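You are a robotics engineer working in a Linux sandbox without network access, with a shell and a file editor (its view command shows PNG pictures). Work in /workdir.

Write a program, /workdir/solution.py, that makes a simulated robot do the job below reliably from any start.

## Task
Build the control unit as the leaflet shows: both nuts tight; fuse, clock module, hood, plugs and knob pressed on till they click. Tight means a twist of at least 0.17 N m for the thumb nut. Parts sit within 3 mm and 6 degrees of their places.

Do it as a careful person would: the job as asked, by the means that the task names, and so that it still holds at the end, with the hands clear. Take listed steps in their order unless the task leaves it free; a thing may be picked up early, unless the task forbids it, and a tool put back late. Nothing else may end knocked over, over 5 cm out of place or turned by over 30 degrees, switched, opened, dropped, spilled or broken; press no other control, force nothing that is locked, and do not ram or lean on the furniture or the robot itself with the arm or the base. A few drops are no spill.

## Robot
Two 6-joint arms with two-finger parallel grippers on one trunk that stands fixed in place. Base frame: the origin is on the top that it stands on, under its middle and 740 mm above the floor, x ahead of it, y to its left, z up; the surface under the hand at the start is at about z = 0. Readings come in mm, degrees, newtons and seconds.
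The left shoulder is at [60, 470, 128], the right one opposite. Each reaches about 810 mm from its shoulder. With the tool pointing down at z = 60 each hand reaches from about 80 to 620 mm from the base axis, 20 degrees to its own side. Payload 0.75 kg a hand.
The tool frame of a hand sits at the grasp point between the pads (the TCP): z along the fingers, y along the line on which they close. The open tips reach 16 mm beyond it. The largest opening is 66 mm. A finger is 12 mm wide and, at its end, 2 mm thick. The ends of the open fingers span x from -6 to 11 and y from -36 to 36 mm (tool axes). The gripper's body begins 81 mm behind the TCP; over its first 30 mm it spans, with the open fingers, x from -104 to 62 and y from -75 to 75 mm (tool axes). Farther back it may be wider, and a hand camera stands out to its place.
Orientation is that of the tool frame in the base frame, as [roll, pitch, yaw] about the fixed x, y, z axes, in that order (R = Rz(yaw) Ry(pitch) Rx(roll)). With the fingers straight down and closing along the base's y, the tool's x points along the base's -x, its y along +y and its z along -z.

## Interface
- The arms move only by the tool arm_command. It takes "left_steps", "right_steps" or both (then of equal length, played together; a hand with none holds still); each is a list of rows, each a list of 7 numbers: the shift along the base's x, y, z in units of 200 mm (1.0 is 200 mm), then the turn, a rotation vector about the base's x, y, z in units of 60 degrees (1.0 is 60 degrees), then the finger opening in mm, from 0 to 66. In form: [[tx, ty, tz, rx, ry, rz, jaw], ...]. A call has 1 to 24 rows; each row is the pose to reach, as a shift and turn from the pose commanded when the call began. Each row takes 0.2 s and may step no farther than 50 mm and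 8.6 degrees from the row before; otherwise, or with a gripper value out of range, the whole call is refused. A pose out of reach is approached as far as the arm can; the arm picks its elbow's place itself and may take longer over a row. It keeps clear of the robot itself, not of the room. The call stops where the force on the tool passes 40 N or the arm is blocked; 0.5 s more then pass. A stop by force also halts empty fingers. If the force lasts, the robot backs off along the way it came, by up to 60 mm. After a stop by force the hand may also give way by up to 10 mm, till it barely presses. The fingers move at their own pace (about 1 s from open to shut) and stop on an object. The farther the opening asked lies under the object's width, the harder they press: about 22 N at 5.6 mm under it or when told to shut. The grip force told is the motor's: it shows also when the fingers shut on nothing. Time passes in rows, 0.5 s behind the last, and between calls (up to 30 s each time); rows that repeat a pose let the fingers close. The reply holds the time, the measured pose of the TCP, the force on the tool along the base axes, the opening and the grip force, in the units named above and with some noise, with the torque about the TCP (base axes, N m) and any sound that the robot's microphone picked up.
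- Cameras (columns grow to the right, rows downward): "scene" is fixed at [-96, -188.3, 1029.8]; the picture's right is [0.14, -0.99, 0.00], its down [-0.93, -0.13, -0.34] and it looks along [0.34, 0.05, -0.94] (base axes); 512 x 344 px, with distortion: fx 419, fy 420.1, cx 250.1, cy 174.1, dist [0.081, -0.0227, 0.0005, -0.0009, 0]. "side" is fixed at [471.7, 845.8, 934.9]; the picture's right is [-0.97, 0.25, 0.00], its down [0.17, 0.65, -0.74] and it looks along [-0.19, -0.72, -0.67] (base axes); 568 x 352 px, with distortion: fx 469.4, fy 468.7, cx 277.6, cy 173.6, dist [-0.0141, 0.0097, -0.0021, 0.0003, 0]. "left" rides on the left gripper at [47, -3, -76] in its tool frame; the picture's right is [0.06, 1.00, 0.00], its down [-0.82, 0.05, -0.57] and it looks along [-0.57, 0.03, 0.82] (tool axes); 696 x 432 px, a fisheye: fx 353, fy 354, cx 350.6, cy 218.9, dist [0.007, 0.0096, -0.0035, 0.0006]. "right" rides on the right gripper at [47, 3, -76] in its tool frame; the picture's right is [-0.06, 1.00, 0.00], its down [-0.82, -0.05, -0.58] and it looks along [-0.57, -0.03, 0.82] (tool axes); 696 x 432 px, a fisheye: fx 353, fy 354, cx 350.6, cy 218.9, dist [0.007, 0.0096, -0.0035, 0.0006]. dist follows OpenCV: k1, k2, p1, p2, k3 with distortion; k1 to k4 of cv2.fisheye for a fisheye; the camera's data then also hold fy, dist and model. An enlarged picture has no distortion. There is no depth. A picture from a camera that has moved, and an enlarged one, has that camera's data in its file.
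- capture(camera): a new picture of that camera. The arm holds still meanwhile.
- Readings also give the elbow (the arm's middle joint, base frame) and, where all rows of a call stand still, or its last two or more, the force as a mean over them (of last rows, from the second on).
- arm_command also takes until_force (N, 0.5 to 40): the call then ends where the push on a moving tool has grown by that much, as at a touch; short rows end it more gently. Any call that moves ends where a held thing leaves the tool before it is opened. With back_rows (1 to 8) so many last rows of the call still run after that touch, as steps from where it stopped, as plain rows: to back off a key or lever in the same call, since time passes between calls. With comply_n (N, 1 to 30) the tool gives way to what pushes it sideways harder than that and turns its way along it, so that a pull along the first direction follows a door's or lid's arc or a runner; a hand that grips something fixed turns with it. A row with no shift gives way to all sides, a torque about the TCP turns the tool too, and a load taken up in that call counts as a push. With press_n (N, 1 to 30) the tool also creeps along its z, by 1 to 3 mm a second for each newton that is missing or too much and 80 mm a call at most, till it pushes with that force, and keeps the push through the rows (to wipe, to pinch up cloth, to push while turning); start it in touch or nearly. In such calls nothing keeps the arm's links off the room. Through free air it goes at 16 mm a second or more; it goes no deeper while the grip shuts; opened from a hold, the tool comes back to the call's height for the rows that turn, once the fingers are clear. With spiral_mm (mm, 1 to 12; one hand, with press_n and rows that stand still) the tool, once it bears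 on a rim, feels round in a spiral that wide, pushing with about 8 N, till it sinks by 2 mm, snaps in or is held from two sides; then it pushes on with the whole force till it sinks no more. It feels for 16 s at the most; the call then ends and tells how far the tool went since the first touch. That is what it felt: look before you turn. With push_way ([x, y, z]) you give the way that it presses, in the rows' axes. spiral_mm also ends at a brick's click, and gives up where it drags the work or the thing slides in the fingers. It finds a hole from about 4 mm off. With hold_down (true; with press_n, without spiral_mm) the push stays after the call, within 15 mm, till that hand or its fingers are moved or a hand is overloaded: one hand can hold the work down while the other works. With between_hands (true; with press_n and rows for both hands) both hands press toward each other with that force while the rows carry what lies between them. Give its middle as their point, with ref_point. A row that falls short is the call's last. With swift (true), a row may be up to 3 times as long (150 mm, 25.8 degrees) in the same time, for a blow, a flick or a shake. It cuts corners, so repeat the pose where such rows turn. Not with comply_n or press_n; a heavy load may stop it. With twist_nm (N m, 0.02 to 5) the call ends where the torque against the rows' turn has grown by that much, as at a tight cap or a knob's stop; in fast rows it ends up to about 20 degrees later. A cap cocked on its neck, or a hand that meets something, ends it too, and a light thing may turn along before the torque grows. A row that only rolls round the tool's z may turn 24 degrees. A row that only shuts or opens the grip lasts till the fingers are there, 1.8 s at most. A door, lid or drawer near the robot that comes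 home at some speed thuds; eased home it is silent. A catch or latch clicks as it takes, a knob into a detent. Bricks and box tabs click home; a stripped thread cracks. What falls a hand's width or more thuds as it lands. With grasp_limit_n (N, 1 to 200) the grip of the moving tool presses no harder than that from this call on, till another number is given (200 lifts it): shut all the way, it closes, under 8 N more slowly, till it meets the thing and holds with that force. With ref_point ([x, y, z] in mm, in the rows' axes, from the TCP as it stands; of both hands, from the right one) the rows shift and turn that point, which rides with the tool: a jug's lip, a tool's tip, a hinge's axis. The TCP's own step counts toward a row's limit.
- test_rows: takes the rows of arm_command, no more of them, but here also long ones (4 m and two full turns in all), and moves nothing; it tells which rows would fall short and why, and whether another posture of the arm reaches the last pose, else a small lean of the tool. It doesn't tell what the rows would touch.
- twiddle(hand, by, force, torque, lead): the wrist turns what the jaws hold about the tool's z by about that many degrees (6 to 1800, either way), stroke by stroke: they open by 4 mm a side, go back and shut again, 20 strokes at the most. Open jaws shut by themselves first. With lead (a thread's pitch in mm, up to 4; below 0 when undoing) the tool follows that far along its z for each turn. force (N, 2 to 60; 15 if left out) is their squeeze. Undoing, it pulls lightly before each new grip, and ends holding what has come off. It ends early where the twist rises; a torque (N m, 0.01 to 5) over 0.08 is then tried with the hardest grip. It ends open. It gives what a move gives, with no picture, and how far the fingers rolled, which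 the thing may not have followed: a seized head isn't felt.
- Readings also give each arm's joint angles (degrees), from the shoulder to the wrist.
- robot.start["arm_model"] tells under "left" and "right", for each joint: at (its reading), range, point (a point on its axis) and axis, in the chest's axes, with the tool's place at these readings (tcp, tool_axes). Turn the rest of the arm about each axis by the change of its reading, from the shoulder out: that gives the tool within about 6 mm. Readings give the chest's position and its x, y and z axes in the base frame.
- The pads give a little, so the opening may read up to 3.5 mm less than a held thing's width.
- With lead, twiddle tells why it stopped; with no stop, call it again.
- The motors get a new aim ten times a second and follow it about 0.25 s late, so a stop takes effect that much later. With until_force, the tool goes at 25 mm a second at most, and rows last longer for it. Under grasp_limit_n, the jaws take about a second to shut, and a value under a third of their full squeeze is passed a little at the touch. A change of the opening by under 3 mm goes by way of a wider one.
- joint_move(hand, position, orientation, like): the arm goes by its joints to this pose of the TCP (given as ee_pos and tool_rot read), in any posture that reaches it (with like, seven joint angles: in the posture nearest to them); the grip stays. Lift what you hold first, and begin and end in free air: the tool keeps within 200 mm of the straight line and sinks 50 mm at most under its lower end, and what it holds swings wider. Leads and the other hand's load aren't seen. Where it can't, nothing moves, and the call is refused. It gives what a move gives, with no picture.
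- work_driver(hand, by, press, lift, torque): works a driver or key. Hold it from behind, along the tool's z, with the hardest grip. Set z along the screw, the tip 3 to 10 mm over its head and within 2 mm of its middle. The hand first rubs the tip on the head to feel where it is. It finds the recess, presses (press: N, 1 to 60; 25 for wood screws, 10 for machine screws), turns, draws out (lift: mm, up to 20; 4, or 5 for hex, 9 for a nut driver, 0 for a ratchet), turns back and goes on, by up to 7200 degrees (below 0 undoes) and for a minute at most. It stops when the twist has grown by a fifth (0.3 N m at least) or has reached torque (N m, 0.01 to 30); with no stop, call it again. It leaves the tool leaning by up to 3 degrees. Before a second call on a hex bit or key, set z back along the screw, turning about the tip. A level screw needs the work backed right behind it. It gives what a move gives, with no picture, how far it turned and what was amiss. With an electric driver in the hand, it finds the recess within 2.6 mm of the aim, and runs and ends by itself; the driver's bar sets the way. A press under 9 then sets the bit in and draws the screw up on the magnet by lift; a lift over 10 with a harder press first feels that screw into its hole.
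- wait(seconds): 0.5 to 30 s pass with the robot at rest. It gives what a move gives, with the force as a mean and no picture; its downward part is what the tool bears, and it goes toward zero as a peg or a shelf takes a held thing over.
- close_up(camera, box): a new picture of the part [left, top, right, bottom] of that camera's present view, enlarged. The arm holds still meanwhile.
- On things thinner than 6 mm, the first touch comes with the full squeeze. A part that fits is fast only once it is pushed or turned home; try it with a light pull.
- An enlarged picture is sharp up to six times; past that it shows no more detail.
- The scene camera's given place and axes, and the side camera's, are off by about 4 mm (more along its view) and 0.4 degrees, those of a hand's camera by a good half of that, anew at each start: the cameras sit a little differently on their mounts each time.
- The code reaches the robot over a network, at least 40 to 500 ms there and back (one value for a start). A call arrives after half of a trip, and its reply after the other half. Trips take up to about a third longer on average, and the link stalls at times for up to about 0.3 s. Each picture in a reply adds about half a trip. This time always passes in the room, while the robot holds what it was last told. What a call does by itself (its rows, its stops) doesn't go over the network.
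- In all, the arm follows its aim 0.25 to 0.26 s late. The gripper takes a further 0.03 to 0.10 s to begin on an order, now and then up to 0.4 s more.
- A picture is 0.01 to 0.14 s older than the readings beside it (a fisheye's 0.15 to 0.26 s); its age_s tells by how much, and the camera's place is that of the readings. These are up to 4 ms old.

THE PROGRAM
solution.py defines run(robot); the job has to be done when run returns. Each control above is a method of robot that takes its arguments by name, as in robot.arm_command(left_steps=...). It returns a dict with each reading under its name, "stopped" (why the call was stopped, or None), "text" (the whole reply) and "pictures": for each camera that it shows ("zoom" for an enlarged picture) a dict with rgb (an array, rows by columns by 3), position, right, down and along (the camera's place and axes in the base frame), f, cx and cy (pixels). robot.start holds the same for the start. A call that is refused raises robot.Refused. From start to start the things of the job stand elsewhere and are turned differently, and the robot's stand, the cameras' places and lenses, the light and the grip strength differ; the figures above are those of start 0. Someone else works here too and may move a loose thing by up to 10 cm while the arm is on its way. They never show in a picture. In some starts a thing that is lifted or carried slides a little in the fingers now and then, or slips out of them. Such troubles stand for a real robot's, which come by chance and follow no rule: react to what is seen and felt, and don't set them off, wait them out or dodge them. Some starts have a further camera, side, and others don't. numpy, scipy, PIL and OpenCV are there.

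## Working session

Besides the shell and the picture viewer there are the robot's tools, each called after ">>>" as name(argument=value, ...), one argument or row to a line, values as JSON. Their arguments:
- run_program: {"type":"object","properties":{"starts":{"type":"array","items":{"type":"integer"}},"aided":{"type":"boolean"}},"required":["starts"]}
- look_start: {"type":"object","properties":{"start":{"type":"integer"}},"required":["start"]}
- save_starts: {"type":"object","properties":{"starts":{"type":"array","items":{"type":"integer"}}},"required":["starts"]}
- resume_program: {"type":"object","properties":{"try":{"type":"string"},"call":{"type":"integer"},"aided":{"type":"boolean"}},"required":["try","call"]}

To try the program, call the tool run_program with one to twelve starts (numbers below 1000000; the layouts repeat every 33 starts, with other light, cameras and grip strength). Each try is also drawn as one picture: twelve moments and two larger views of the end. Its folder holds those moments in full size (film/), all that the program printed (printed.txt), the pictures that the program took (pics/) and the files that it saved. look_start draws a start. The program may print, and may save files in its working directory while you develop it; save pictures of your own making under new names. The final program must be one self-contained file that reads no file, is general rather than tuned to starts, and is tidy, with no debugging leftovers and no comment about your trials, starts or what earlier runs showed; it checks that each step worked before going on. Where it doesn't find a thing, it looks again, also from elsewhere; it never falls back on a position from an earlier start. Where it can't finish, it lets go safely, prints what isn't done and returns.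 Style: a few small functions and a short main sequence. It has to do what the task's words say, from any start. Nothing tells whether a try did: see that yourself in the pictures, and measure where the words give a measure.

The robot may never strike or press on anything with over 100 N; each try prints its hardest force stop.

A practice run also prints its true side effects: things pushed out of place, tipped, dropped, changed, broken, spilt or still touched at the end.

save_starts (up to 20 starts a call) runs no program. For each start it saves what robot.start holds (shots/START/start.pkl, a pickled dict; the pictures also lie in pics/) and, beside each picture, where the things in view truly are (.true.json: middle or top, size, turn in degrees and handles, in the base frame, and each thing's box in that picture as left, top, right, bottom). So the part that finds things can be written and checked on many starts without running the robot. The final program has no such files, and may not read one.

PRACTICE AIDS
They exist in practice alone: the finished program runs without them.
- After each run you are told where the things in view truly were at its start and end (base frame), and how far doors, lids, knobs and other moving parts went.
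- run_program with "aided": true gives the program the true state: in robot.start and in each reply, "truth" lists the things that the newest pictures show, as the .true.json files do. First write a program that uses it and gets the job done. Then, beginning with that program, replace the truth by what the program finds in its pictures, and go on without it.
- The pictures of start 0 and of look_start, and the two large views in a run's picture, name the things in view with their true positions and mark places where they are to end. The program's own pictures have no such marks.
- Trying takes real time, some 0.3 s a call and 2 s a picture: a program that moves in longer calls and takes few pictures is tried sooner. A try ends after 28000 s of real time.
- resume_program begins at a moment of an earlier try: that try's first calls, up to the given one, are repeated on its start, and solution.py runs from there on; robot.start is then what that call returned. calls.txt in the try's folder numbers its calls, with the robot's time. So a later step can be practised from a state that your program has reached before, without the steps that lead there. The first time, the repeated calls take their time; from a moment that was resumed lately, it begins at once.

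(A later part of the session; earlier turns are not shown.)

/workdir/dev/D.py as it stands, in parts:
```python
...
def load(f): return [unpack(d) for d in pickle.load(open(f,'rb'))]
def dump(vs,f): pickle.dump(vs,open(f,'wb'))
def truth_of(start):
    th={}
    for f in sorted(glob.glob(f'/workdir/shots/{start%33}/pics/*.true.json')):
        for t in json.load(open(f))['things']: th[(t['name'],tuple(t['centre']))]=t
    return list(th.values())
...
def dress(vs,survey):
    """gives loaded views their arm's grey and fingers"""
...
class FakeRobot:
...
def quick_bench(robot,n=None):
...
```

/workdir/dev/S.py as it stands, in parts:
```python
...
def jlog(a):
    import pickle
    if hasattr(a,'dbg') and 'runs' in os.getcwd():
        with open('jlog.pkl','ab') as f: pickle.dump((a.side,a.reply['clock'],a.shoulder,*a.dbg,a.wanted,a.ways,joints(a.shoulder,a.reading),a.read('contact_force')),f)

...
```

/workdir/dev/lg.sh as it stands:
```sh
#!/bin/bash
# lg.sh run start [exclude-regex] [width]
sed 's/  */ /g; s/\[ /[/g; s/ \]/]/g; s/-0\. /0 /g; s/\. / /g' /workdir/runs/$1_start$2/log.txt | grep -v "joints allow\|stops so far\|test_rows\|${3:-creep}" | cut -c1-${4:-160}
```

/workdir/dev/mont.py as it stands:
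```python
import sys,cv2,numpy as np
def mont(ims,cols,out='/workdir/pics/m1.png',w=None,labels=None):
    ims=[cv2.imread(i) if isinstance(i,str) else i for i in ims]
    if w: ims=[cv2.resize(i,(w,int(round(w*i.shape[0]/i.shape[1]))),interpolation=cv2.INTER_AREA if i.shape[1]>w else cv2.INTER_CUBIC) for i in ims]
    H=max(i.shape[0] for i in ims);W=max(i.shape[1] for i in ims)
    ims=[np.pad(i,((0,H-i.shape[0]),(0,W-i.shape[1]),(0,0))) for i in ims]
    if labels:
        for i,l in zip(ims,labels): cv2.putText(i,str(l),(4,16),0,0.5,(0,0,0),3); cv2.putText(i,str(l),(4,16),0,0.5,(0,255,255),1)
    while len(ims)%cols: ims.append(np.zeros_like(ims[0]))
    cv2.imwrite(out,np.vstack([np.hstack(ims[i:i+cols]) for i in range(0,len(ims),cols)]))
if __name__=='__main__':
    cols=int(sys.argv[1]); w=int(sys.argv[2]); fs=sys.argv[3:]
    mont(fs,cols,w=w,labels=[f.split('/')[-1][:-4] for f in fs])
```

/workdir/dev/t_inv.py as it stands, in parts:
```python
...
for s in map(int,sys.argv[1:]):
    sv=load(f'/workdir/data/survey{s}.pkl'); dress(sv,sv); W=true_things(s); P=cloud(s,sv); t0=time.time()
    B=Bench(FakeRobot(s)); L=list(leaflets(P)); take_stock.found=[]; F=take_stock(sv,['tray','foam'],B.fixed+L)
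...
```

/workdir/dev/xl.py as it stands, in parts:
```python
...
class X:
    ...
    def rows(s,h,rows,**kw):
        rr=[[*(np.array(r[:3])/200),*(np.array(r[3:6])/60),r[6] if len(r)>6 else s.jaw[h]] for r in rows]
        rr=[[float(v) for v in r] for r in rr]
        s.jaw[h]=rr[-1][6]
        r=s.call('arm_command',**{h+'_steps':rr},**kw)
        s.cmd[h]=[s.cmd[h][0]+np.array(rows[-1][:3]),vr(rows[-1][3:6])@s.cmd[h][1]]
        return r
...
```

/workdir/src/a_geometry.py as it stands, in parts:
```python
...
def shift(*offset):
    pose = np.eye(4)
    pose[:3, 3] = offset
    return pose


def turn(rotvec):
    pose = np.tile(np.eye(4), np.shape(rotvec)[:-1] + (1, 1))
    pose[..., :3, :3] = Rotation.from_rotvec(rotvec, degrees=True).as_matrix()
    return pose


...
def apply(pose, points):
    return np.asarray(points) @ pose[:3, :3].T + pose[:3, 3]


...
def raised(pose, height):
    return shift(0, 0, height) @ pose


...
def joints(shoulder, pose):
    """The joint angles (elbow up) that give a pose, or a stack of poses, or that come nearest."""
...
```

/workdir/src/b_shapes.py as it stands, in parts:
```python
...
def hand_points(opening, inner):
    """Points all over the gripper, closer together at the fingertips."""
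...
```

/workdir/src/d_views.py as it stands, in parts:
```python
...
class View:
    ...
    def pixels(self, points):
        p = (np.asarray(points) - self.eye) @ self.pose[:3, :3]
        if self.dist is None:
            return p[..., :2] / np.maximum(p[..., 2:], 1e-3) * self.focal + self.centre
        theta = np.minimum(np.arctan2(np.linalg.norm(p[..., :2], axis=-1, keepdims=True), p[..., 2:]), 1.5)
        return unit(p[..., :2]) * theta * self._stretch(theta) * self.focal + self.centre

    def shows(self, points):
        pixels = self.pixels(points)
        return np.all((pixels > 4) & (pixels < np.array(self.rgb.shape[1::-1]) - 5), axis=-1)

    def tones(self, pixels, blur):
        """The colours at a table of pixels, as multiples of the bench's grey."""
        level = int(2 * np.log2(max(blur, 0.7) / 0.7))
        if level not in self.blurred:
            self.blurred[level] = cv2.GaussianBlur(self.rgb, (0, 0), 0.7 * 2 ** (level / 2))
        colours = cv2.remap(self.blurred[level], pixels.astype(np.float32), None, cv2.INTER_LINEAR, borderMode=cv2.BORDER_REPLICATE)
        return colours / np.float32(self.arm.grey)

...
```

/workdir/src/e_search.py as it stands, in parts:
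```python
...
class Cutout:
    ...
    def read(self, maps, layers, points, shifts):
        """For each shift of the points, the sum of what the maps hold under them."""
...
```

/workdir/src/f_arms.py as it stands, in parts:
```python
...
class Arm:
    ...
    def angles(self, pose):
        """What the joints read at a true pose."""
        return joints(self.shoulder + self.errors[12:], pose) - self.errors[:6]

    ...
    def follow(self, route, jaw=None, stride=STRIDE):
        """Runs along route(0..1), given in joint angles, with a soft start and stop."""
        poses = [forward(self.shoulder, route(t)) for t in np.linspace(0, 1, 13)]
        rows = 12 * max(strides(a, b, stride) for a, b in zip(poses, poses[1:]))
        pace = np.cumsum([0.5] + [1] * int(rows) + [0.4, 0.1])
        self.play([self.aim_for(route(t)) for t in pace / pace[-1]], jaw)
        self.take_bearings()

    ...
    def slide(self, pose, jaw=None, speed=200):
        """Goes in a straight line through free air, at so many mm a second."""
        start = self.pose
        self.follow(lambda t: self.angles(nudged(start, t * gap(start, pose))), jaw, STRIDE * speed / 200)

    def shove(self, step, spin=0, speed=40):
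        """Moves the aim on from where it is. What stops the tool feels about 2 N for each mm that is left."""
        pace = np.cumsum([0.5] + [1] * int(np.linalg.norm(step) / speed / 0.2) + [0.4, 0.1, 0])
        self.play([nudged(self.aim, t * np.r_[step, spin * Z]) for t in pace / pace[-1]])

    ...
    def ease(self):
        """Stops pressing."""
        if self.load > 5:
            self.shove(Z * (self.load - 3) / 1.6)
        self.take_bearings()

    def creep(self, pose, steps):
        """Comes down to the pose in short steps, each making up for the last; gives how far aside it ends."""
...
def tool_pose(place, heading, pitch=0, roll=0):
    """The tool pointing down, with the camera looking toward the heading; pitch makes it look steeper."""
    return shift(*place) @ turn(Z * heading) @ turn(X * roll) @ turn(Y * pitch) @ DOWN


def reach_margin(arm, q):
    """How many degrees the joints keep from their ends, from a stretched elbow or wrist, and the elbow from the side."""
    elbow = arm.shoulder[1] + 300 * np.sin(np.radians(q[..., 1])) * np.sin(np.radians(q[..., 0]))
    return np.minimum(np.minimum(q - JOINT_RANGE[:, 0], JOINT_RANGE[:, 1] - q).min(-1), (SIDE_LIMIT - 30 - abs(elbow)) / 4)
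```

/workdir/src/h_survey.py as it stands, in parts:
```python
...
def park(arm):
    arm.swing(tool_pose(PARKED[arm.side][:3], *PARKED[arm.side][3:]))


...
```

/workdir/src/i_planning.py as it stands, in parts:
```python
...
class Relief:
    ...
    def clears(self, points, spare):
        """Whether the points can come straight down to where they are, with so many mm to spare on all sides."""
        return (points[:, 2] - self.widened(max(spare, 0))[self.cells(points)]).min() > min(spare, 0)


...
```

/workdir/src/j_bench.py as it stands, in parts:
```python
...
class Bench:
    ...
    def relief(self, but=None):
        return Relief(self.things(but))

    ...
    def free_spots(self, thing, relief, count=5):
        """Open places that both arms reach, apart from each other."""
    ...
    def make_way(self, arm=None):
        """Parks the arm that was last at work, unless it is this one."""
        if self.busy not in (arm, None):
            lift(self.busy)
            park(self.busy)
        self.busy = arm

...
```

```bash
cd /workdir && cat dev/t_wall.py; python3 - <<'E'
import sys; sys.path[:0]=['/workdir/dev']
from D import *
for s in range(20):
    T=truth_of(s); g=lambda n:[(t['centre'][:2],t['yaw']) for t in T if t['name']==n][:1]
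    ys=[t['centre'][1] for t in T]
    print(s,'tray',g('small parts block'),'foam',g('narrow parts block'),'holder',g('power board holder'),'rest',g('board rest'),'hood',g('control unit hood'))
print(sorted({t['name'] for s in range(20) for t in truth_of(s)}))
E
```

```text
import sys; sys.path[:0]=['/workdir/dev']
from D import *
from mont import mont
ims=[]
for s in (0,1,2,3,5,8,12,15):
    p=FakeRobot(s).start['pictures']['scene']; R=np.c_[p['right'],p['down'],p['along']]
    G=np.stack(np.meshgrid(np.arange(700,-300,-2.5),np.arange(200,-900,-2.5),[0.],indexing='ij'),-1)[:,:,0]
    uv=cv2.projectPoints(((G-p['position'])@R).reshape(-1,3),np.zeros(3),np.zeros(3),np.array([[p['f'],0,p['cx']],[0,p['fy'],p['cy']],[0,0,1.]]),np.array(p['dist']))[0].reshape(*G.shape[:2],2)
    im=cv2.remap(p['rgb'][...,::-1],uv.astype(np.float32),None,1).copy()
    for y in(-600,-700): im[::4,int((200-y)/2.5)]=(0,255,255)
    im[280,::4]=(0,255,255); cv2.circle(im,(80,280),20,(0,0,255)); cv2.circle(im,(int(670/2.5),int(640/2.5)),46,(0,0,255))
    ims.append(im)
mont(ims,4)
0 tray [] foam [] holder [] rest [] hood [([359.0, -429.0], 33.0)]
1 tray [] foam [] holder [] rest [] hood [([309.0, -532.0], 114.0)]
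2 tray [] foam [] holder [] rest [] hood [([293.0, -454.0], 52.0)]
3 tray [] foam [] holder [] rest [] hood [([266.0, -463.0], 137.0)]
4 tray [] foam [] holder [] rest [] hood [([315.0, -434.0], 109.0)]
5 tray [] foam [] holder [] rest [] hood [([292.0, -522.0], -101.0)]
6 tray [] foam [] holder [] rest [] hood [([231.0, -498.0], 64.0)]
7 tray [] foam [] holder [] rest [] hood [([275.0, -441.0], 94.0)]
8 tray [] foam [] holder [] rest [] hood [([390.0, -478.0], -114.0)]
9 tray [] foam [] holder [] rest [] hood [([443.0, -492.0], -92.0)]
10 tray [] foam [] holder [] rest [] hood [([363.0, -464.0], -15.0)]
11 tray [] foam [] holder [] rest [] hood [([344.0, -459.0], 163.0)]
12 tray [] foam [] holder [] rest [] hood [([424.0, -506.0], -89.0)]
13 tray [] foam [] holder [] rest [] hood [([374.0, -429.0], -16.0)]
14 tray [] foam [] holder [] rest [] hood [([440.0, -479.0], -46.0)]
15 tray [] foam [] holder [] rest [] hood [([296.0, -411.0], 173.0)]
16 tray [] foam [] holder [] rest [] hood [([263.0, -423.0], 0.0)]
17 tray [] foam [] holder [] rest [] hood [([341.0, -503.0], -134.0)]
18 tray [] foam [] holder [] rest [] hood [([353.0, -498.0], -90.0)]
19 tray [] foam [] holder [] rest [] hood [([251.0, -514.0], -87.0)]
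['blade fuse', 'clock module', 'control knob', 'control unit base', 'control unit hood', 'display board', 'logic board', 'spacer', 'supply board', 'terminal plug', 'thumb nut']
```

```bash
cd /workdir && cat > /tmp/w/wall.py <<'E'
import sys; sys.path[:0]=['/workdir/dev']
from D import *
from mont import mont
ims=[]
for s in range(20):
    p=FakeRobot(s).start['pictures']['scene']; R=np.c_[p['right'],p['down'],p['along']]
    G=np.stack(np.meshgrid(np.arange(750,-350,-3.5),np.arange(500,-900,-3.5),[0.],indexing='ij'),-1)[:,:,0]
    d=dict(p); 
    uv=cv2.projectPoints(((G-p['position'])@R).reshape(-1,3),np.zeros(3),np.zeros(3),np.array([[p['f'],0,p['cx']],[0,p['fy'],p['cy']],[0,0,1.]]),np.array(p['dist']))[0].reshape(*G.shape[:2],2)
    im=cv2.remap(p['rgb'][...,::-1],uv.astype(np.float32),None,1).copy()
    for y in(-600,-700): im[::4,int((500-y)/3.5)]=(0,255,255)
    im[int(750/3.5),::4]=(0,255,255); cv2.putText(im,str(s),(5,20),0,0.7,(0,0,255),2)
    ims.append(im)
cv2.imwrite('/workdir/pics/m1.png',np.vstack([np.hstack(ims[i:i+4]) for i in range(0,20,4)]))
E
python3 /tmp/w/wall.py
```

```text
(no output)
```

View /workdir/pics/m1.png

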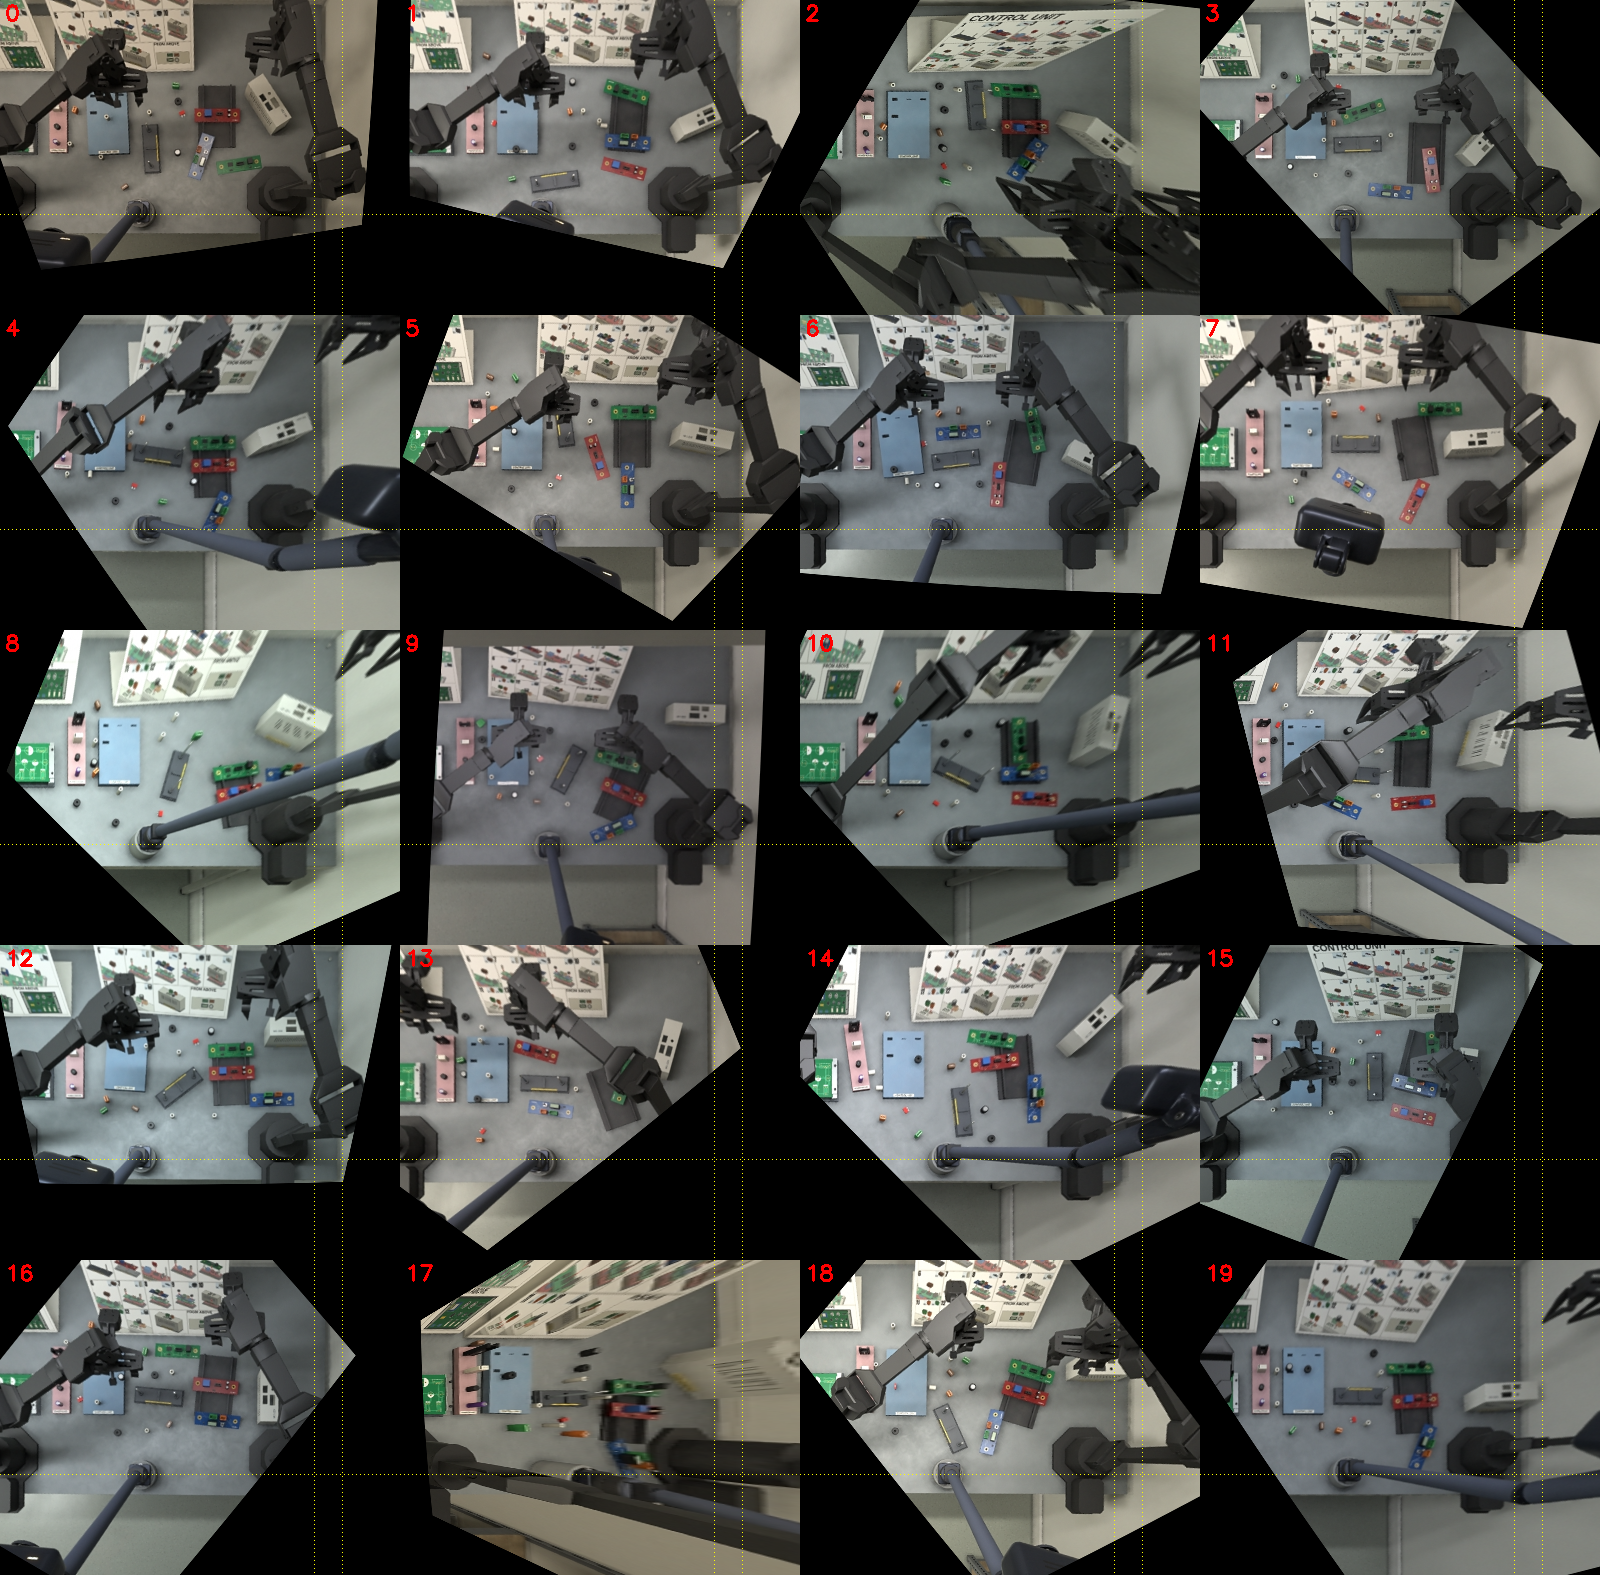

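```bash
cd /workdir && cat > /tmp/w/wall2.py <<'E'
import sys; sys.path[:0]=['/workdir/dev']
from D import *
ims=[]
fs=[f'/workdir/data/survey{s}.pkl' for s in (0,1,2,3,4,5,6,7,9,10,11,14,16,17)]+[f'/workdir/runs/023_start{s}/survey0.pkl' for s in (8,12)]
for f in fs:
    sv=load(f); dress(sv,sv); 
    G=np.stack(np.meshgrid(np.arange(700,0,-2.),np.arange(-500,-780,-2.),[0.],indexing='ij'),-1)[:,:,0]
    row=[]
    for k in (16,17):
        v=sv[k]; t=v.tones(v.pixels(G),0.7)*v.shows(G)[...,None]
        im=(np.clip(t*0.5,0,1)**0.75*255).astype(np.uint8)[...,::-1].copy()
        for y in(-600,-700): im[::6,int((-500-y)/2)]=(0,255,255)
        row.append(im)
    im=np.hstack(row); cv2.putText(im,f.split('survey')[-1][:-4] if 'data' in f else f.split('/')[-2][9:],(5,20),0,0.7,(0,0,255),2); ims.append(im)
cv2.imwrite('/workdir/pics/m1.png',np.vstack([np.hstack(ims[i:i+6]+[ims[0]*0]*(6-len(ims[i:i+6]))) for i in range(0,16,6)]))
E
python3 /tmp/w/wall2.py
```

```text
(no output)
```

View /workdir/pics/m1.png

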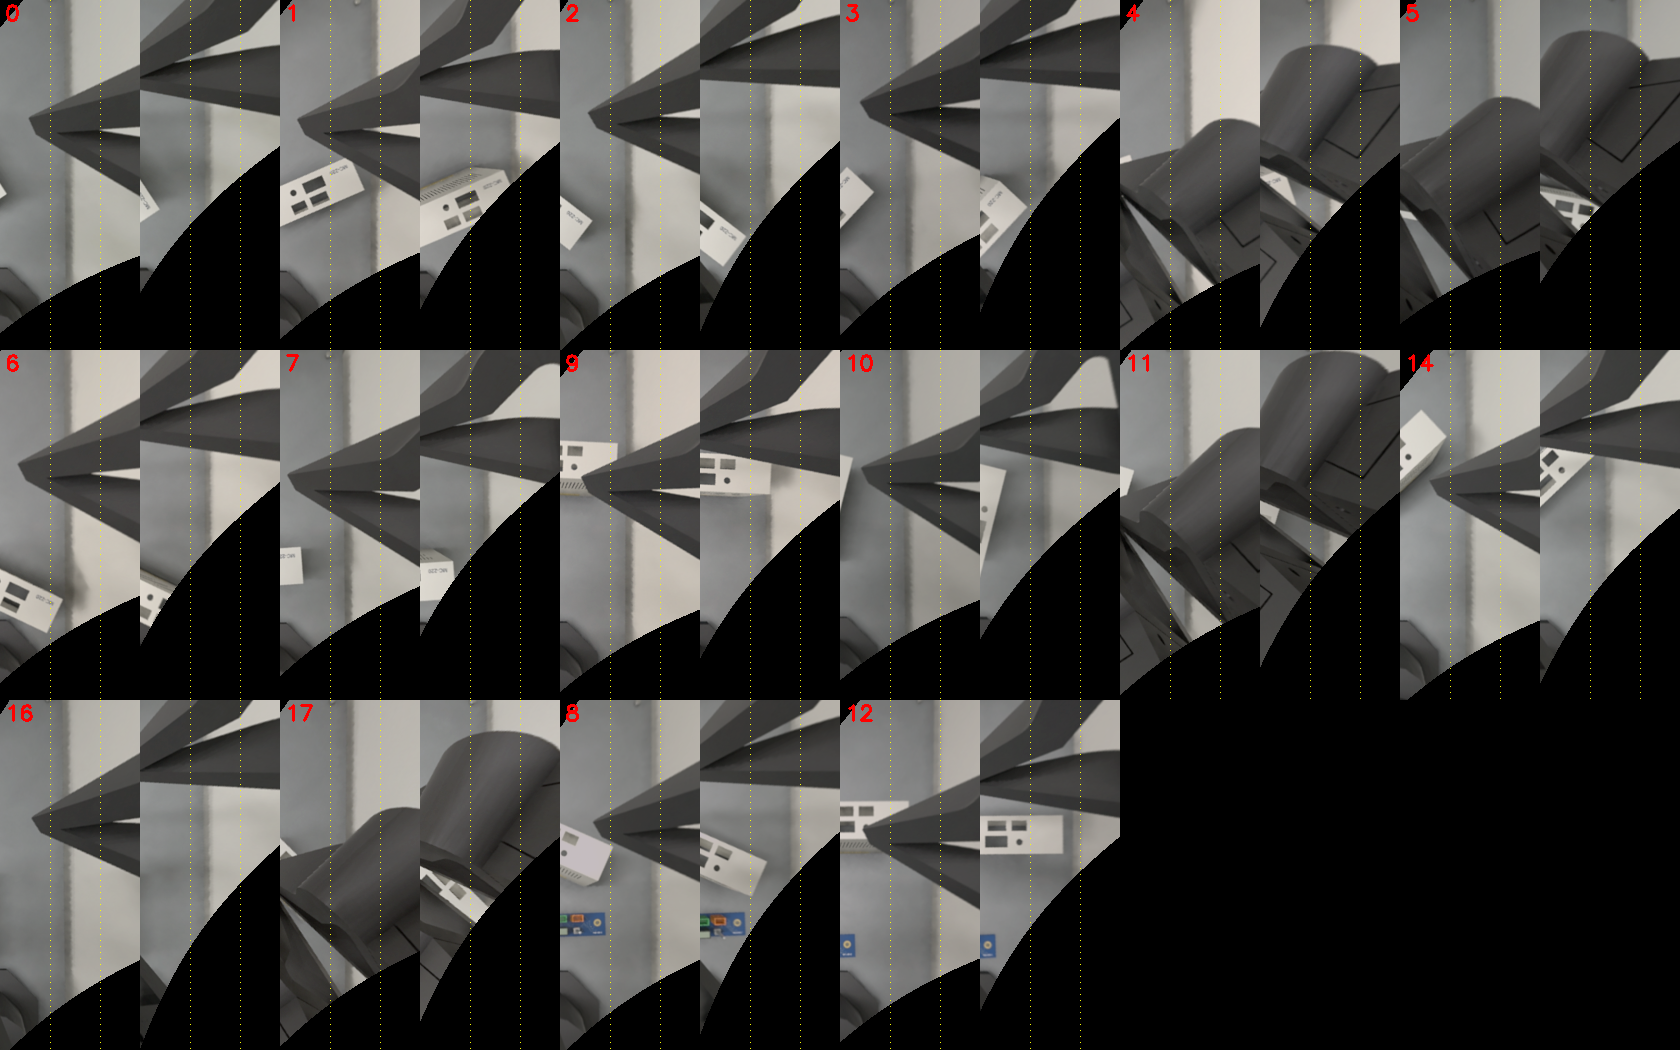

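```bash
cd /workdir && for s in 4 1 3 7 10; do echo "== $s"; dev/lg.sh 023 $s "creep\|bear\|hardest" | grep -B5 -A5 TROUBLE | grep -v "rolled\|crept\|grip\|pressed" | cut -c1-150; done
```

```text
== 4
examine right [0.4 -0.2 -1.1 -0.1 -2 -0.1] tilt 0.57 0.48 o 0.56 [0 0 0.] [p1]
hover [-0.8 -0.5 -0.1 0 0 0.1] 0.68 tilt 0.58 [-35.4 3 20.5] [p2]
shut [0.5 0.5 0.5 0 -0.1 -0.1] 20.90 21.80
in hand [0.1 0.2 0.4 -0.1 -0.2 -0.] 0.72 20.90 [p3]
track [0 0.4 0.1 0 0 -0.2] 0.39 0.20 0.20 0.11 0.19 0.09 0.11 0.19 0.19 [p4]
TROUBLE supply board: the unit is not where it was
down [-0.8 0.3 -0.2 0.2 -0.1 0.3]
survey tray:0.44 foam:0.48 rack:0.53 hood:0.53 supp:0.46 logi:0.46 disp:0.44 spac:0.67 spac:0.65 spac:0.64 nut:0.62 spac:0.62 nut:0.60 fuse:0.59 oran:
track [-0.1 -0.8 0.3 0.1 -0.2 -0.1] 0.12 0.45 0.08 0.33 0.06 0.26 0.09 0.23 0.05 0.28 0.05 0.14 0.05 0.12 0.09 0.21 0.11 0.25 [p5]
placed [0.7 -0.2 0.1 -1.2 -0.5 -0.1] 0.12 0.00 [p6]
examine right [0.4 -0.4 -1.1 -0.1 -2.1 -0.1] tilt 0.83 0.51 o 0.59 [0 0 0.] [p7]
hover [-0.3 -0.1 0 0 0 0.] 0.69 tilt 0.82 [-35.4 3 20.5] [p8]
shut [-2.7 0.5 -0.1 -0.3 0.1 -0.3] 20.80 21.80
in hand [0.2 -0.3 0.6 0.6 -0.4 -1.1] 0.71 20.80 [p9]
track [0.3 0.6 0.1 0 -0.1 -0.1] 0.38 0.20 0.20 0.14 0.15 0.09 0.10 0.17 0.17 [p10]
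TROUBLE supply board: the unit is not where it was
down [0.6 -0.3 -0.4 0.6 0.1 0.3]
survey tray:0.44 foam:0.47 rack:0.54 hood:0.52 supp:0.48 logi:0.45 disp:0.43 spac:0.66 spac:0.66 spac:0.64 spac:0.63 fuse:0.59 nut:0.58 nut:0.57 oran:
track [-0.2 -0.6 -0.1 0 -0.1 -0.3] 0.11 0.51 [p11]
placed [0.4 -1.7 0.6 -0.5 1.6 -0.2] 0.13 0.00 [p12]
examine right [1.3 -0.3 -1.4 -0.5 -1.6 -0.] tilt 0.93 0.32 o 0.42 [0 0 0.] [p13]
== 1
track [1.3 -0.7 0.5 -0.1 -0.4 -0.1] 0.50 [p38]
placed [-0.1 -0.1 0.2 -0.1 0 0.] 0.51 0.42 [p39]
checkpoint 5 call 315 clock 483.90
examine left [-0.1 -0.1 -0.6 -1 -1.3 0.4] tilt 1.59 0.64 0.65 o 0.73 [0 0 0.6] [p40]
hover [0 0 0 0 0 0.1] 0.00 tilt 12.01 [-5.5 0 23.6] [p41]
TROUBLE clock module: the clock module is not where it was
survey tray:0.38 foam:0.52 rack:0.59 hood:0.53 disp:0.39 gree:0.61 cloc:0.60 oran:0.54 spac:0.54 spac:0.51 nut:0.49 nut:0.45 knob:0.43
track [-0.1 0.8 0.9 0.2 -0.2 -0.3] 0.77 [p42]
placed [-1.1 -0.4 0.1 4.8 5.4 0.2] 0.21 0.00 [p43]
examine left [1.8 0.2 -3.8 -2.2 1.8 -0.3] tilt 88.88 0.54 0.53 o 0.72 [0 0 2.7] [p44]
hover [-0.1 0.7 0 0 0.1 0.8] 0.78 tilt 0.07 [0 12.5 10.6] [p45]
--
track [-1.2 -0.3 0.2 0.1 0 -0.9] 0.85 [p140]
nut 105 [-0.4 -0.2 0 0 -0.5 0.] 0.84 base:95.0 nut:-176.0:70.0 nut:125.0:71.0 [p141]
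TROUBLE nut: the nut does not get tight
survey tray:0.42 foam:0.51 rack:0.58 hood:0.52 gree:0.60 oran:0.55 knob:0.45 nut:0.18
track [-0.2 -0.5 -0.7 -0.2 0.4 -0.2] 0.64 [p142]
placed [-0.4 -0.7 -0.3 0 -0.4 1.9] 0.79 0.76 [p143]
track [0.4 0.9 0.4 0.1 -0.2 0.1] 0.77 [p144]
nut 105 [-0.4 -0.4 0 0.1 -0.1 -0.] 0.79 base:95.0 nut:-176.0:70.0 nut:36.0:71.0 [p145]
== 3
 ** heard: snap
home 2.11 [-0.6, 0.9, 15.6]
 ** left hand out of reach, approached as far as the arm can: row 17 (row 17: the arm is stretched; short by 3.0 mm and 4.0 degrees)
track [1.3 -1.5 -0.1 0 -0.1 0.] 0.45 0.13 0.13 0.32 0.25 0.15 0.16 0.31 0.33 [p134]
placed [0.6 0.5 13 1.9 -4.7 2.4] 0.63 0.47 [p135]
TROUBLE orange plug: the orange plug is not home
survey tray:0.40 foam:0.49 rack:0.55 knob:0.41
track [0.8 0.3 -1 0 0 -0.1] 0.82 [p136]
placed [-0.9 -1.6 2.4 -2.3 -0.3 0.1] 0.78 0.65 [p137]
checkpoint 14 call 1097 clock 1919.00
examine left [0.2 -0.1 -1.6 -0.1 -0.3 177.3] tilt 0.23 0.61 0.62 o 0.82 [0 0 1.2] [p138]
== 7
track [1 -0.1 -1.4 0 0.1 -0.4] 0.64 [p6]
placed [0 -0.3 0 0.3 0.6 -0.1] 0.66 0.55 [p7]
checkpoint 1 call 102 clock 173.90
examine right [0.8 1.1 -2.8 0.1 -4.1 -1.1] tilt 87.05 0.24 0.24 o 0.79 [0 0 2.] [p8]
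hover [-0.1 0 0 0 0 0.] 0.00 tilt 0.02 [0 14.6 11.6] [p9]
TROUBLE fuse: the fuse is not where it was
survey tray:0.37 foam:0.47 rack:0.44 hood:0.54 logi:0.50 disp:0.38 spac:0.53 gree:0.52 spac:0.52 cloc:0.49 nut:0.47 spac:0.45 nut:0.45 spac:0.44 fuse:
track [0.2 2.3 -0.6 0.1 0.1 0.1] 0.70 [p10]
placed [-2.8 -0.2 14.4 -0.8 13.8 -0.8] 0.36 0.24 [p11]
examine right [1.3 2.1 -2.9 -4.1 1.3 0.6] tilt 88.28 0.26 0.44 o 0.80 [0 0 2.4] [p12]
hover [-0.5 0.8 0 -0.1 0 -0.2] 0.89 tilt 11.95 [5.7 15.1 9.7] [p13]
--
 close in 1.38 [-1.2 0.4 0.2 0.4 0.1 0.5]
 close in 0.84 [0.7 -0.2 1.1 0.1 0.2 0.6]
 close in 0.45 [-0.1 -0.3 0.4 -0.4 0.2 -0.]
in hand [0 0 -0.2 0.1 -0.1 -0.1] 0.71 21.20 [p163]
probe [1.6 -2.6 12 -2.5 0.6 0.4] [-1.8 -2.2] [1.2, -1.3, 13.1]
TROUBLE knob: the knob does not go in
down [-0.1 0.6 -1.6 -0.4 0 0.]
survey tray:0.33 foam:0.46 rack:0.49 knob:0.35
track [0.9 2.5 -2.1 0 0.1 -0.1] 0.57 [p164]
placed [-5.7 3.4 7.7 -6.4 -0.6 0.6] 0.13 0.04 [p165]
examine right [-12.6 -5.4 -1.6 -1.9 5.3 179.1] tilt 90.66 0.42 0.58 o 0.82 [0 0 2.1] [p166]
== 10
probe [-0.7 0.4 27 -1 0 -0.2] [4.7 4.8] [4.3, -9.3, -0.2]
home 1.10 [0.1, 1.1, -0.5]
track [-0.1 0.1 0.1 -0.1 -0.1 -0.1] 0.72 [p60]
placed [-0.6 0.8 0.3 -0.7 -0.2 -2.8] 0.81 0.73 [p61]
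checkpoint 8 call 487 clock 841.00
TROUBLE display board: no display board is to be seen
survey tray:0.35 foam:0.44 rack:0.51 hood:0.57 disp:0.22 nut:0.56 oran:0.51 gree:0.49 knob:0.37 nut:0.37
track [-0.3 0.4 0.2 0.2 0.2 -0.1] 0.11 0.59 [p62]
placed [1.7 -1.2 3.7 -5.6 -5.3 0.3] 0.15 0.00 [p63]
examine right [-0.1 0.3 1.5 0.2 -0.4 -0.] tilt 0.14 0.35 o 0.64 [0 0 0.] [p64]
hover [-0.1 -0.1 0 -0.1 -0.1 0.1] 0.68 tilt 0.16 [-18.4 1.6 22.5] [p65]
--
 ** heard: snap
track [0.8 -3.7 0 0 -0.2 0.5] 0.78 [p138]
placed [-1.2 -0.7 1.2 -1.5 2.4 0.1] 0.76 0.66 [p139]
checkpoint 14 call 1070 clock 1948.20
examine right [10.5 2.1 -0.1 0.1 0 99.5] tilt 89.91 0.00 0.00 o 0.00 [0 0 0.] [p140]
TROUBLE knob: the knob is not where it was
survey tray:0.33 foam:0.44 rack:0.46 knob:0.29
track [-0.2 0.2 -0.1 0.1 0.1 -0.1] 0.67 [p141]
placed [-3.1 4.2 1 -2.8 14.2 0.6] 0.14 0.06 [p142]
examine right [0.6 0 0.2 -2.9 1.2 5.9] tilt 12.91 0.60 0.60 o 0.87 [0 0 0.1] [p143]
hover [0.7 -0.2 0 0 0.1 -0.] 0.76 tilt 12.78 [0 -3.4 19.5] [p144]
```

```bash
cd /workdir && python3 - <<'E'
import glob,re
K=['supply','fuse','spacer','spacer','logic','clock','spacer','spacer','display','nut','nut','hood','green','orange','knob']
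from collections import defaultdict
R=defaultdict(list)
for f in sorted(glob.glob('runs/02[23]_start*/log.txt')):
    k=0; seq=[]; tilt=''
    for l in open(f):
        l=re.sub(' +',' ',l.strip())
        if l.startswith('checkpoint'):
            R[K[k]].append(f[5:8]+'/'+f.split('start')[1][:-8]+' t'+tilt+' '+' '.join(seq)); k+=1; seq=[]
        elif l.startswith('hover'): tilt=l.split('tilt ')[1].split('.')[0]
        elif l.startswith('probe'):
            n=[float(x) for x in re.findall(r'-?\d+\.?\d*',l)]; seq.append('P(%.1f %.1f d%.1f f%.0f)'%(n[0],n[1],min(n[6:8]),n[10]))
        elif 'snap' in l: seq.append('S')
        elif l.startswith('TROUBLE'): seq.append('T')
for k in ('fuse','clock','green','orange','knob','hood'):
    print(k); print('; '.join(R[k]))
for k in ('supply','logic','display','spacer','nut'):
    print(k,len(R[k]),[r for r in R[k] if r.count('P')>1 or 'T' in r])
E
```

```text
fuse
022/0 t52 P(0.6 -0.6 d3.5 f11) S; 022/1 t32 T S; 022/11 t53 P(0.6 2.0 d2.4 f14) S; 022/2 t43 P(1.6 3.2 d3.1 f14) S; 022/3 t33 S; 022/4 t43 T S; 022/6 t42 P(1.4 1.2 d3.2 f10) S; 022/7 t32 P(0.3 1.5 d2.4 f14) S; 022/9 t39 S; 023/1 t54 S; 023/10 t34 P(1.5 2.4 d1.1 f14) P(-1.9 2.4 d3.3 f10) S; 023/12 t34 P(1.2 0.5 d4.3 f7) S; 023/3 t34 P(1.0 -1.4 d3.5 f14) S; 023/4 t34 S; 023/5 t34 P(1.0 2.2 d3.6 f10) S; 023/7 t35 T P(1.5 1.2 d1.1 f14) P(1.8 1.1 d3.2 f16) S; 023/8 t34 P(3.9 11.0 d2.3 f10) S
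clock
022/0 t4 P(-0.1 0.5 d5.9 f8) S; 022/1 t13 P(0.8 -0.8 d3.6 f6) S; 022/11 t2 S; 022/2 t1 P(0.5 0.6 d3.7 f8) S; 022/6 t6 P(1.6 1.4 d4.8 f8) S; 022/7 t3 P(-0.0 1.0 d4.6 f8) S; 022/9 t3 P(0.4 1.0 d3.7 f6) S; 023/1 t35 T P(0.3 0.9 d3.8 f7) S; 023/10 t0 P(0.3 -1.5 d5.3 f7) S; 023/12 t0 P(0.7 1.1 d4.0 f9) S; 023/3 t0 S; 023/4 t44 P(-0.1 1.8 d4.6 f8) S; 023/5 t0 S; 023/7 t0 S; 023/8 t0 S
green
022/0 t0 P(1.2 1.2 d4.5 f8) S; 022/2 t12 P(0.1 0.6 d3.5 f6) S; 022/6 t12 P(0.0 -1.8 d6.9 f10) S; 022/9 t35 P(1.3 2.9 d4.0 f8) S; 023/1 t0 P(-1.7 0.3 d4.7 f7) S; 023/10 t0 P(0.7 0.7 d4.4 f6) S; 023/3 t11 P(0.2 -2.0 d4.0 f7) S; 023/4 t0 P(-0.7 0.3 d4.9 f7) S; 023/7 t0 P(-1.8 0.1 d4.5 f8) S; 023/8 t0 P(0.2 -0.2 d4.0 f6) S
orange
022/0 t0 P(0.1 -0.2 d4.0 f5) S; 022/2 t45 P(-0.4 0.6 d3.9 f8) S; 022/6 t11 P(0.3 0.2 d3.9 f8) S; 022/9 t11 P(-0.0 -0.1 d3.9 f6) S; 023/1 t0 P(1.0 0.8 d4.9 f10) S; 023/10 t11 P(-0.2 -0.5 d4.6 f7) S; 023/3 t11 P(-0.1 -1.2 d3.9 f8) S T; 023/4 t0 P(0.4 0.7 d4.6 f7) S; 023/7 t0 P(-0.8 -0.6 d4.4 f11) S; 023/8 t0 P(0.7 1.7 d4.6 f6) S
knob
022/0 t1 P(0.1 0.2 d4.5 f3) S; 022/2 t0 P(-0.7 -1.4 d6.9 f-0) S; 022/6 t1 P(0.4 -0.3 d4.8 f2) S; 022/9 t11 P(0.1 0.1 d4.2 f2) S; 023/1 t0 P(0.6 0.3 d5.3 f3) S; 023/10 t12 T P(0.6 -0.6 d4.3 f3) S; 023/3 t12 P(0.1 -0.4 d5.4 f1) S; 023/4 t5 P(-0.3 -0.4 d7.2 f3) S; 023/7 t37 P(1.9 -3.2 d-0.9 f14) P(2.0 -4.2 d-1.0 f15) P(1.0 -3.6 d-1.1 f14) P(1.5 -4.1 d-0.8 f15) P(2.5 -4.4 d-1.3 f15) P(1.6 -2.6 d-2.2 f13) T P(-0.4 -0.9 d6.8 f1) S; 023/8 t0 P(0.4 0.0 d4.1 f3) S
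hood
022/0 t0 S; 022/2 t0 T S; 022/6 t11 P(0.2 0.1 d4.0 f4) S; 022/9 t0 P(-0.1 -0.3 d4.2 f4) S; 023/1 t0 S; 023/10 t0 S; 023/3 t0 P(0.5 0.4 d3.6 f4) S; 023/4 t0 S; 023/7 t0 S; 023/8 t0 P(-0.0 0.1 d4.3 f4) S
supply 19 ['022/0 t0 P(0.3 0.5 d1.4 f9) P(-0.3 0.0 d4.7 f1)', '023/4 t11 T T P(-0.4 -0.9 d5.8 f2)']
logic 15 []
display 13 ['022/6 t0 T P(-0.4 0.7 d3.8 f2)', '023/10 t0 T P(0.3 0.5 d5.5 f1)']
spacer 64 ['022/1 t0 T P(0.1 0.3 d5.1 f2)', '022/2 t47 T P(0.3 -0.3 d5.2 f2)', '022/7 t55 P(0.7 0.4 d3.8 f4) T P(0.0 -0.5 d5.4 f3)', '022/9 t26 T P(-0.4 0.1 d5.2 f3)', '023/1 t0 P(-0.3 1.1 d0.7 f10) P(0.6 -0.0 d5.8 f2)', '023/5 t0 P(-0.0 0.4 d1.0 f10) P(0.4 -0.1 d5.9 f2)']
nut 23 ['022/0 t0 P(0.9 -2.1 d2.9 f8) T', '022/2 t24 P(-0.0 1.2 d2.7 f9) T', '022/6 t12 P(0.5 0.5 d3.8 f8) T', '022/7 t0 P(0.0 0.1 d3.8 f10) T', '023/1 t0 P(-0.7 -0.1 d3.2 f10) T', '023/10 t0 P(0.1 0.5 d1.6 f8) P(-0.0 -0.5 d2.8 f10)']
```

```bash
cd /workdir/runs && python3 ../dev/mont.py 5 330 023_start4/p00[345]* 023_start1/p04[014]* 023_start7/p00[89]* 023_start7/p012* 023_start3/p13[45]* 023_start7/p15[0-2]* 023_start7/p163* 023_start10/p14[03]* 023_start10/p064* 023_start11/p01[29]*
```

```text
(no output)
```

View /workdir/pics/m1.png

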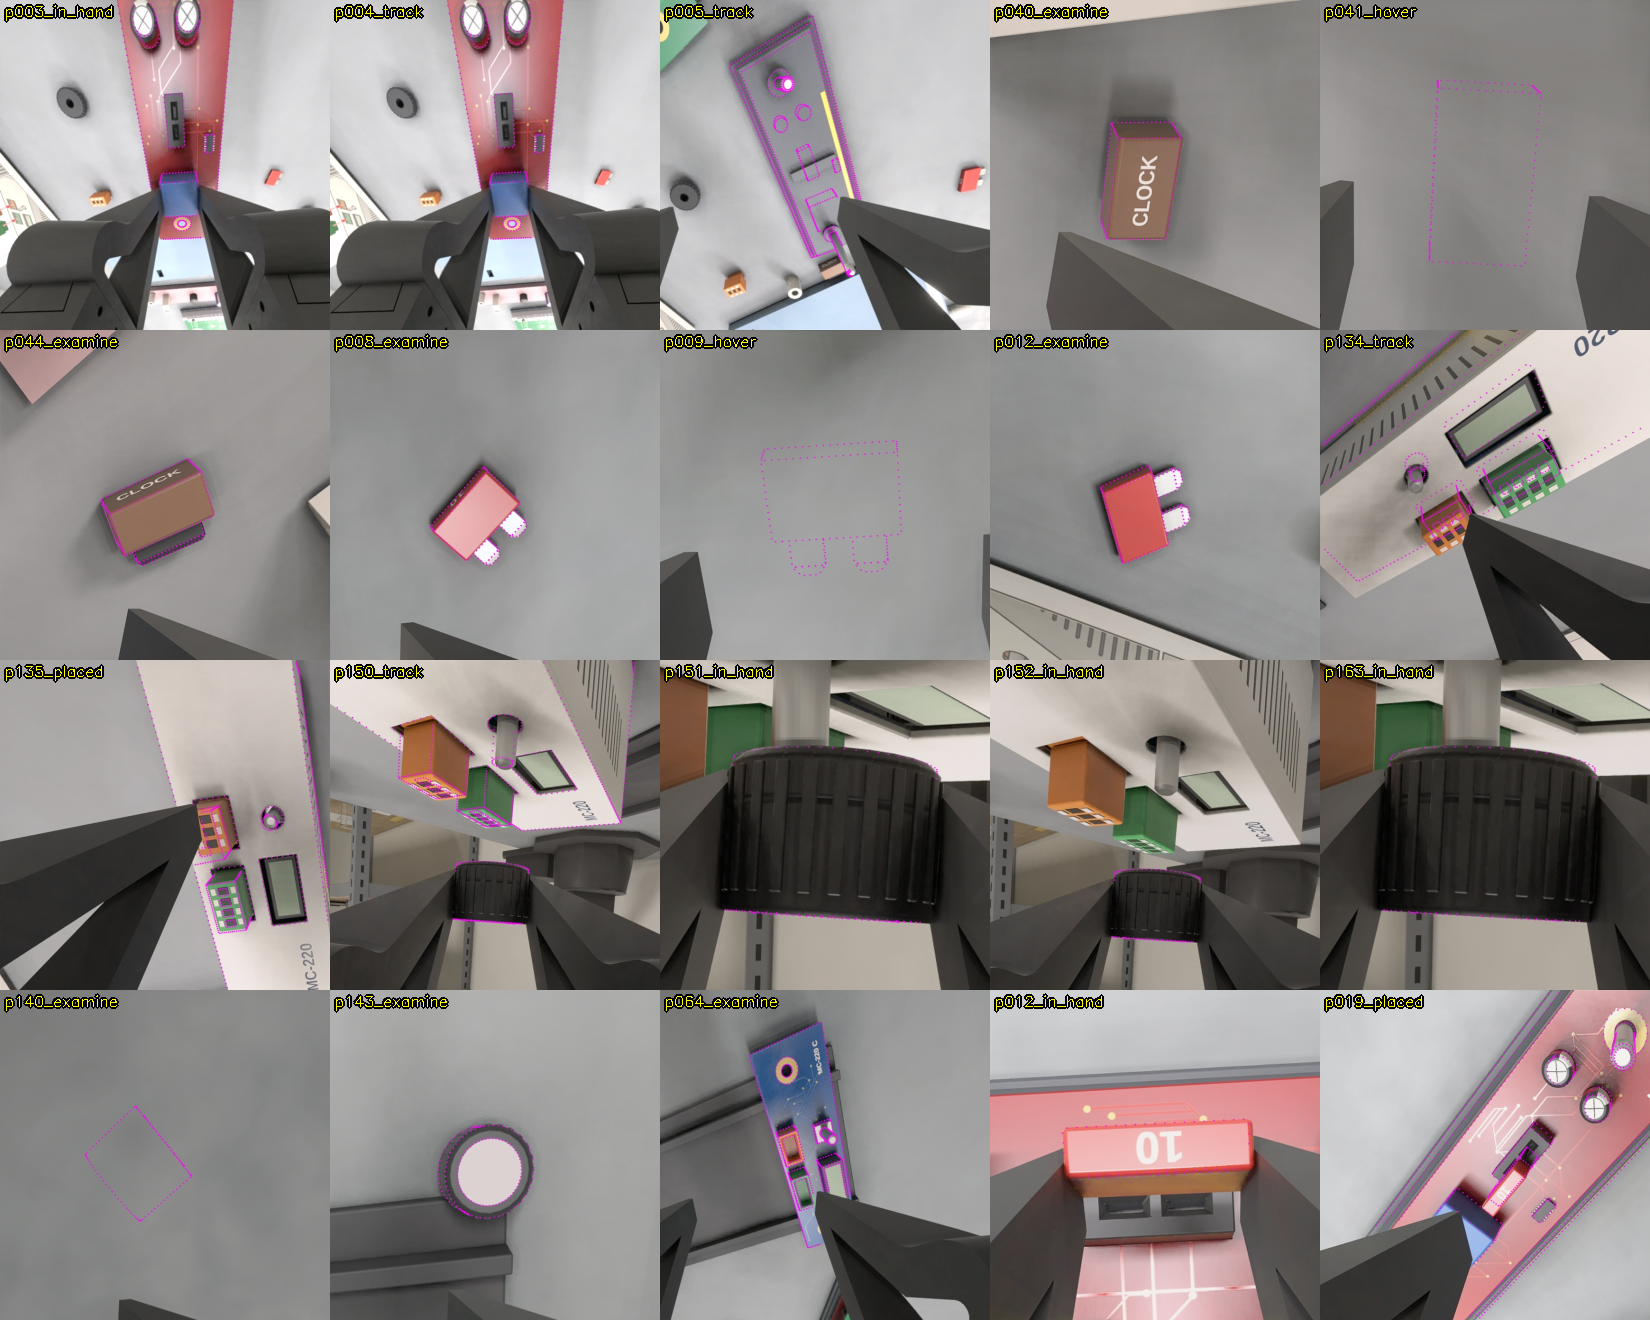

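```bash
cd /workdir && cat > solution.py <<'E'
import sys; sys.path[:0]=['/workdir/dev']
from D import *
import S
def run(robot):
    B=quick_bench(robot); rows=[]
    th=[t for t in B.loose if t.kind=='fuse'][0]; rel=B.relief()
    spot=B.free_spots(th,rel)[0]; print(spot)
    for a in B.arms: park(a)
    arm=B.arms[1]
    for pitch in (0,50):
      poses=np.array([tool_pose(spot+Z*1,h,0)@turn(Y*pitch)@shift(-3.4,0,-17) for h in range(0,360,45)])
      for T in poses:
        if reach_margin(arm,arm.angles(T))<6 or not rel.clears(apply(raised(T,6),hand_points(0,0)),3): continue
        B.go(arm,raised(T,20),0); arm.creep(raised(T,3),2)
        seq=[]
        for i in range(9):
            seq.append((arm.aim,arm.reading,arm.read('contact_force'),arm.read('torque'),arm.read('joint angles')))
            if arm.load>20: break
            arm.shove(-3*Z,speed=15)
        rows.append(seq); arm.ease(); arm.slide(raised(arm.pose,20),speed=50)
        if pitch==0 and len(rows)>=2: break
    dump((arm.shoulder,rows),'press.pkl')
    B.make_way()
    for r in range(520,600,10):
        T=tool_pose([60+r*.707,-470+r*.707,120],45); g=gap(arm.aim,T)
        t=robot.test_rows(right_steps=[[*map(float,g/np.repeat([200,60],3)),30]])
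        print(r,joints(arm.shoulder,T).round(0),t['text'][:150].replace('\n',' '))
E
```

```text
(no output)
```

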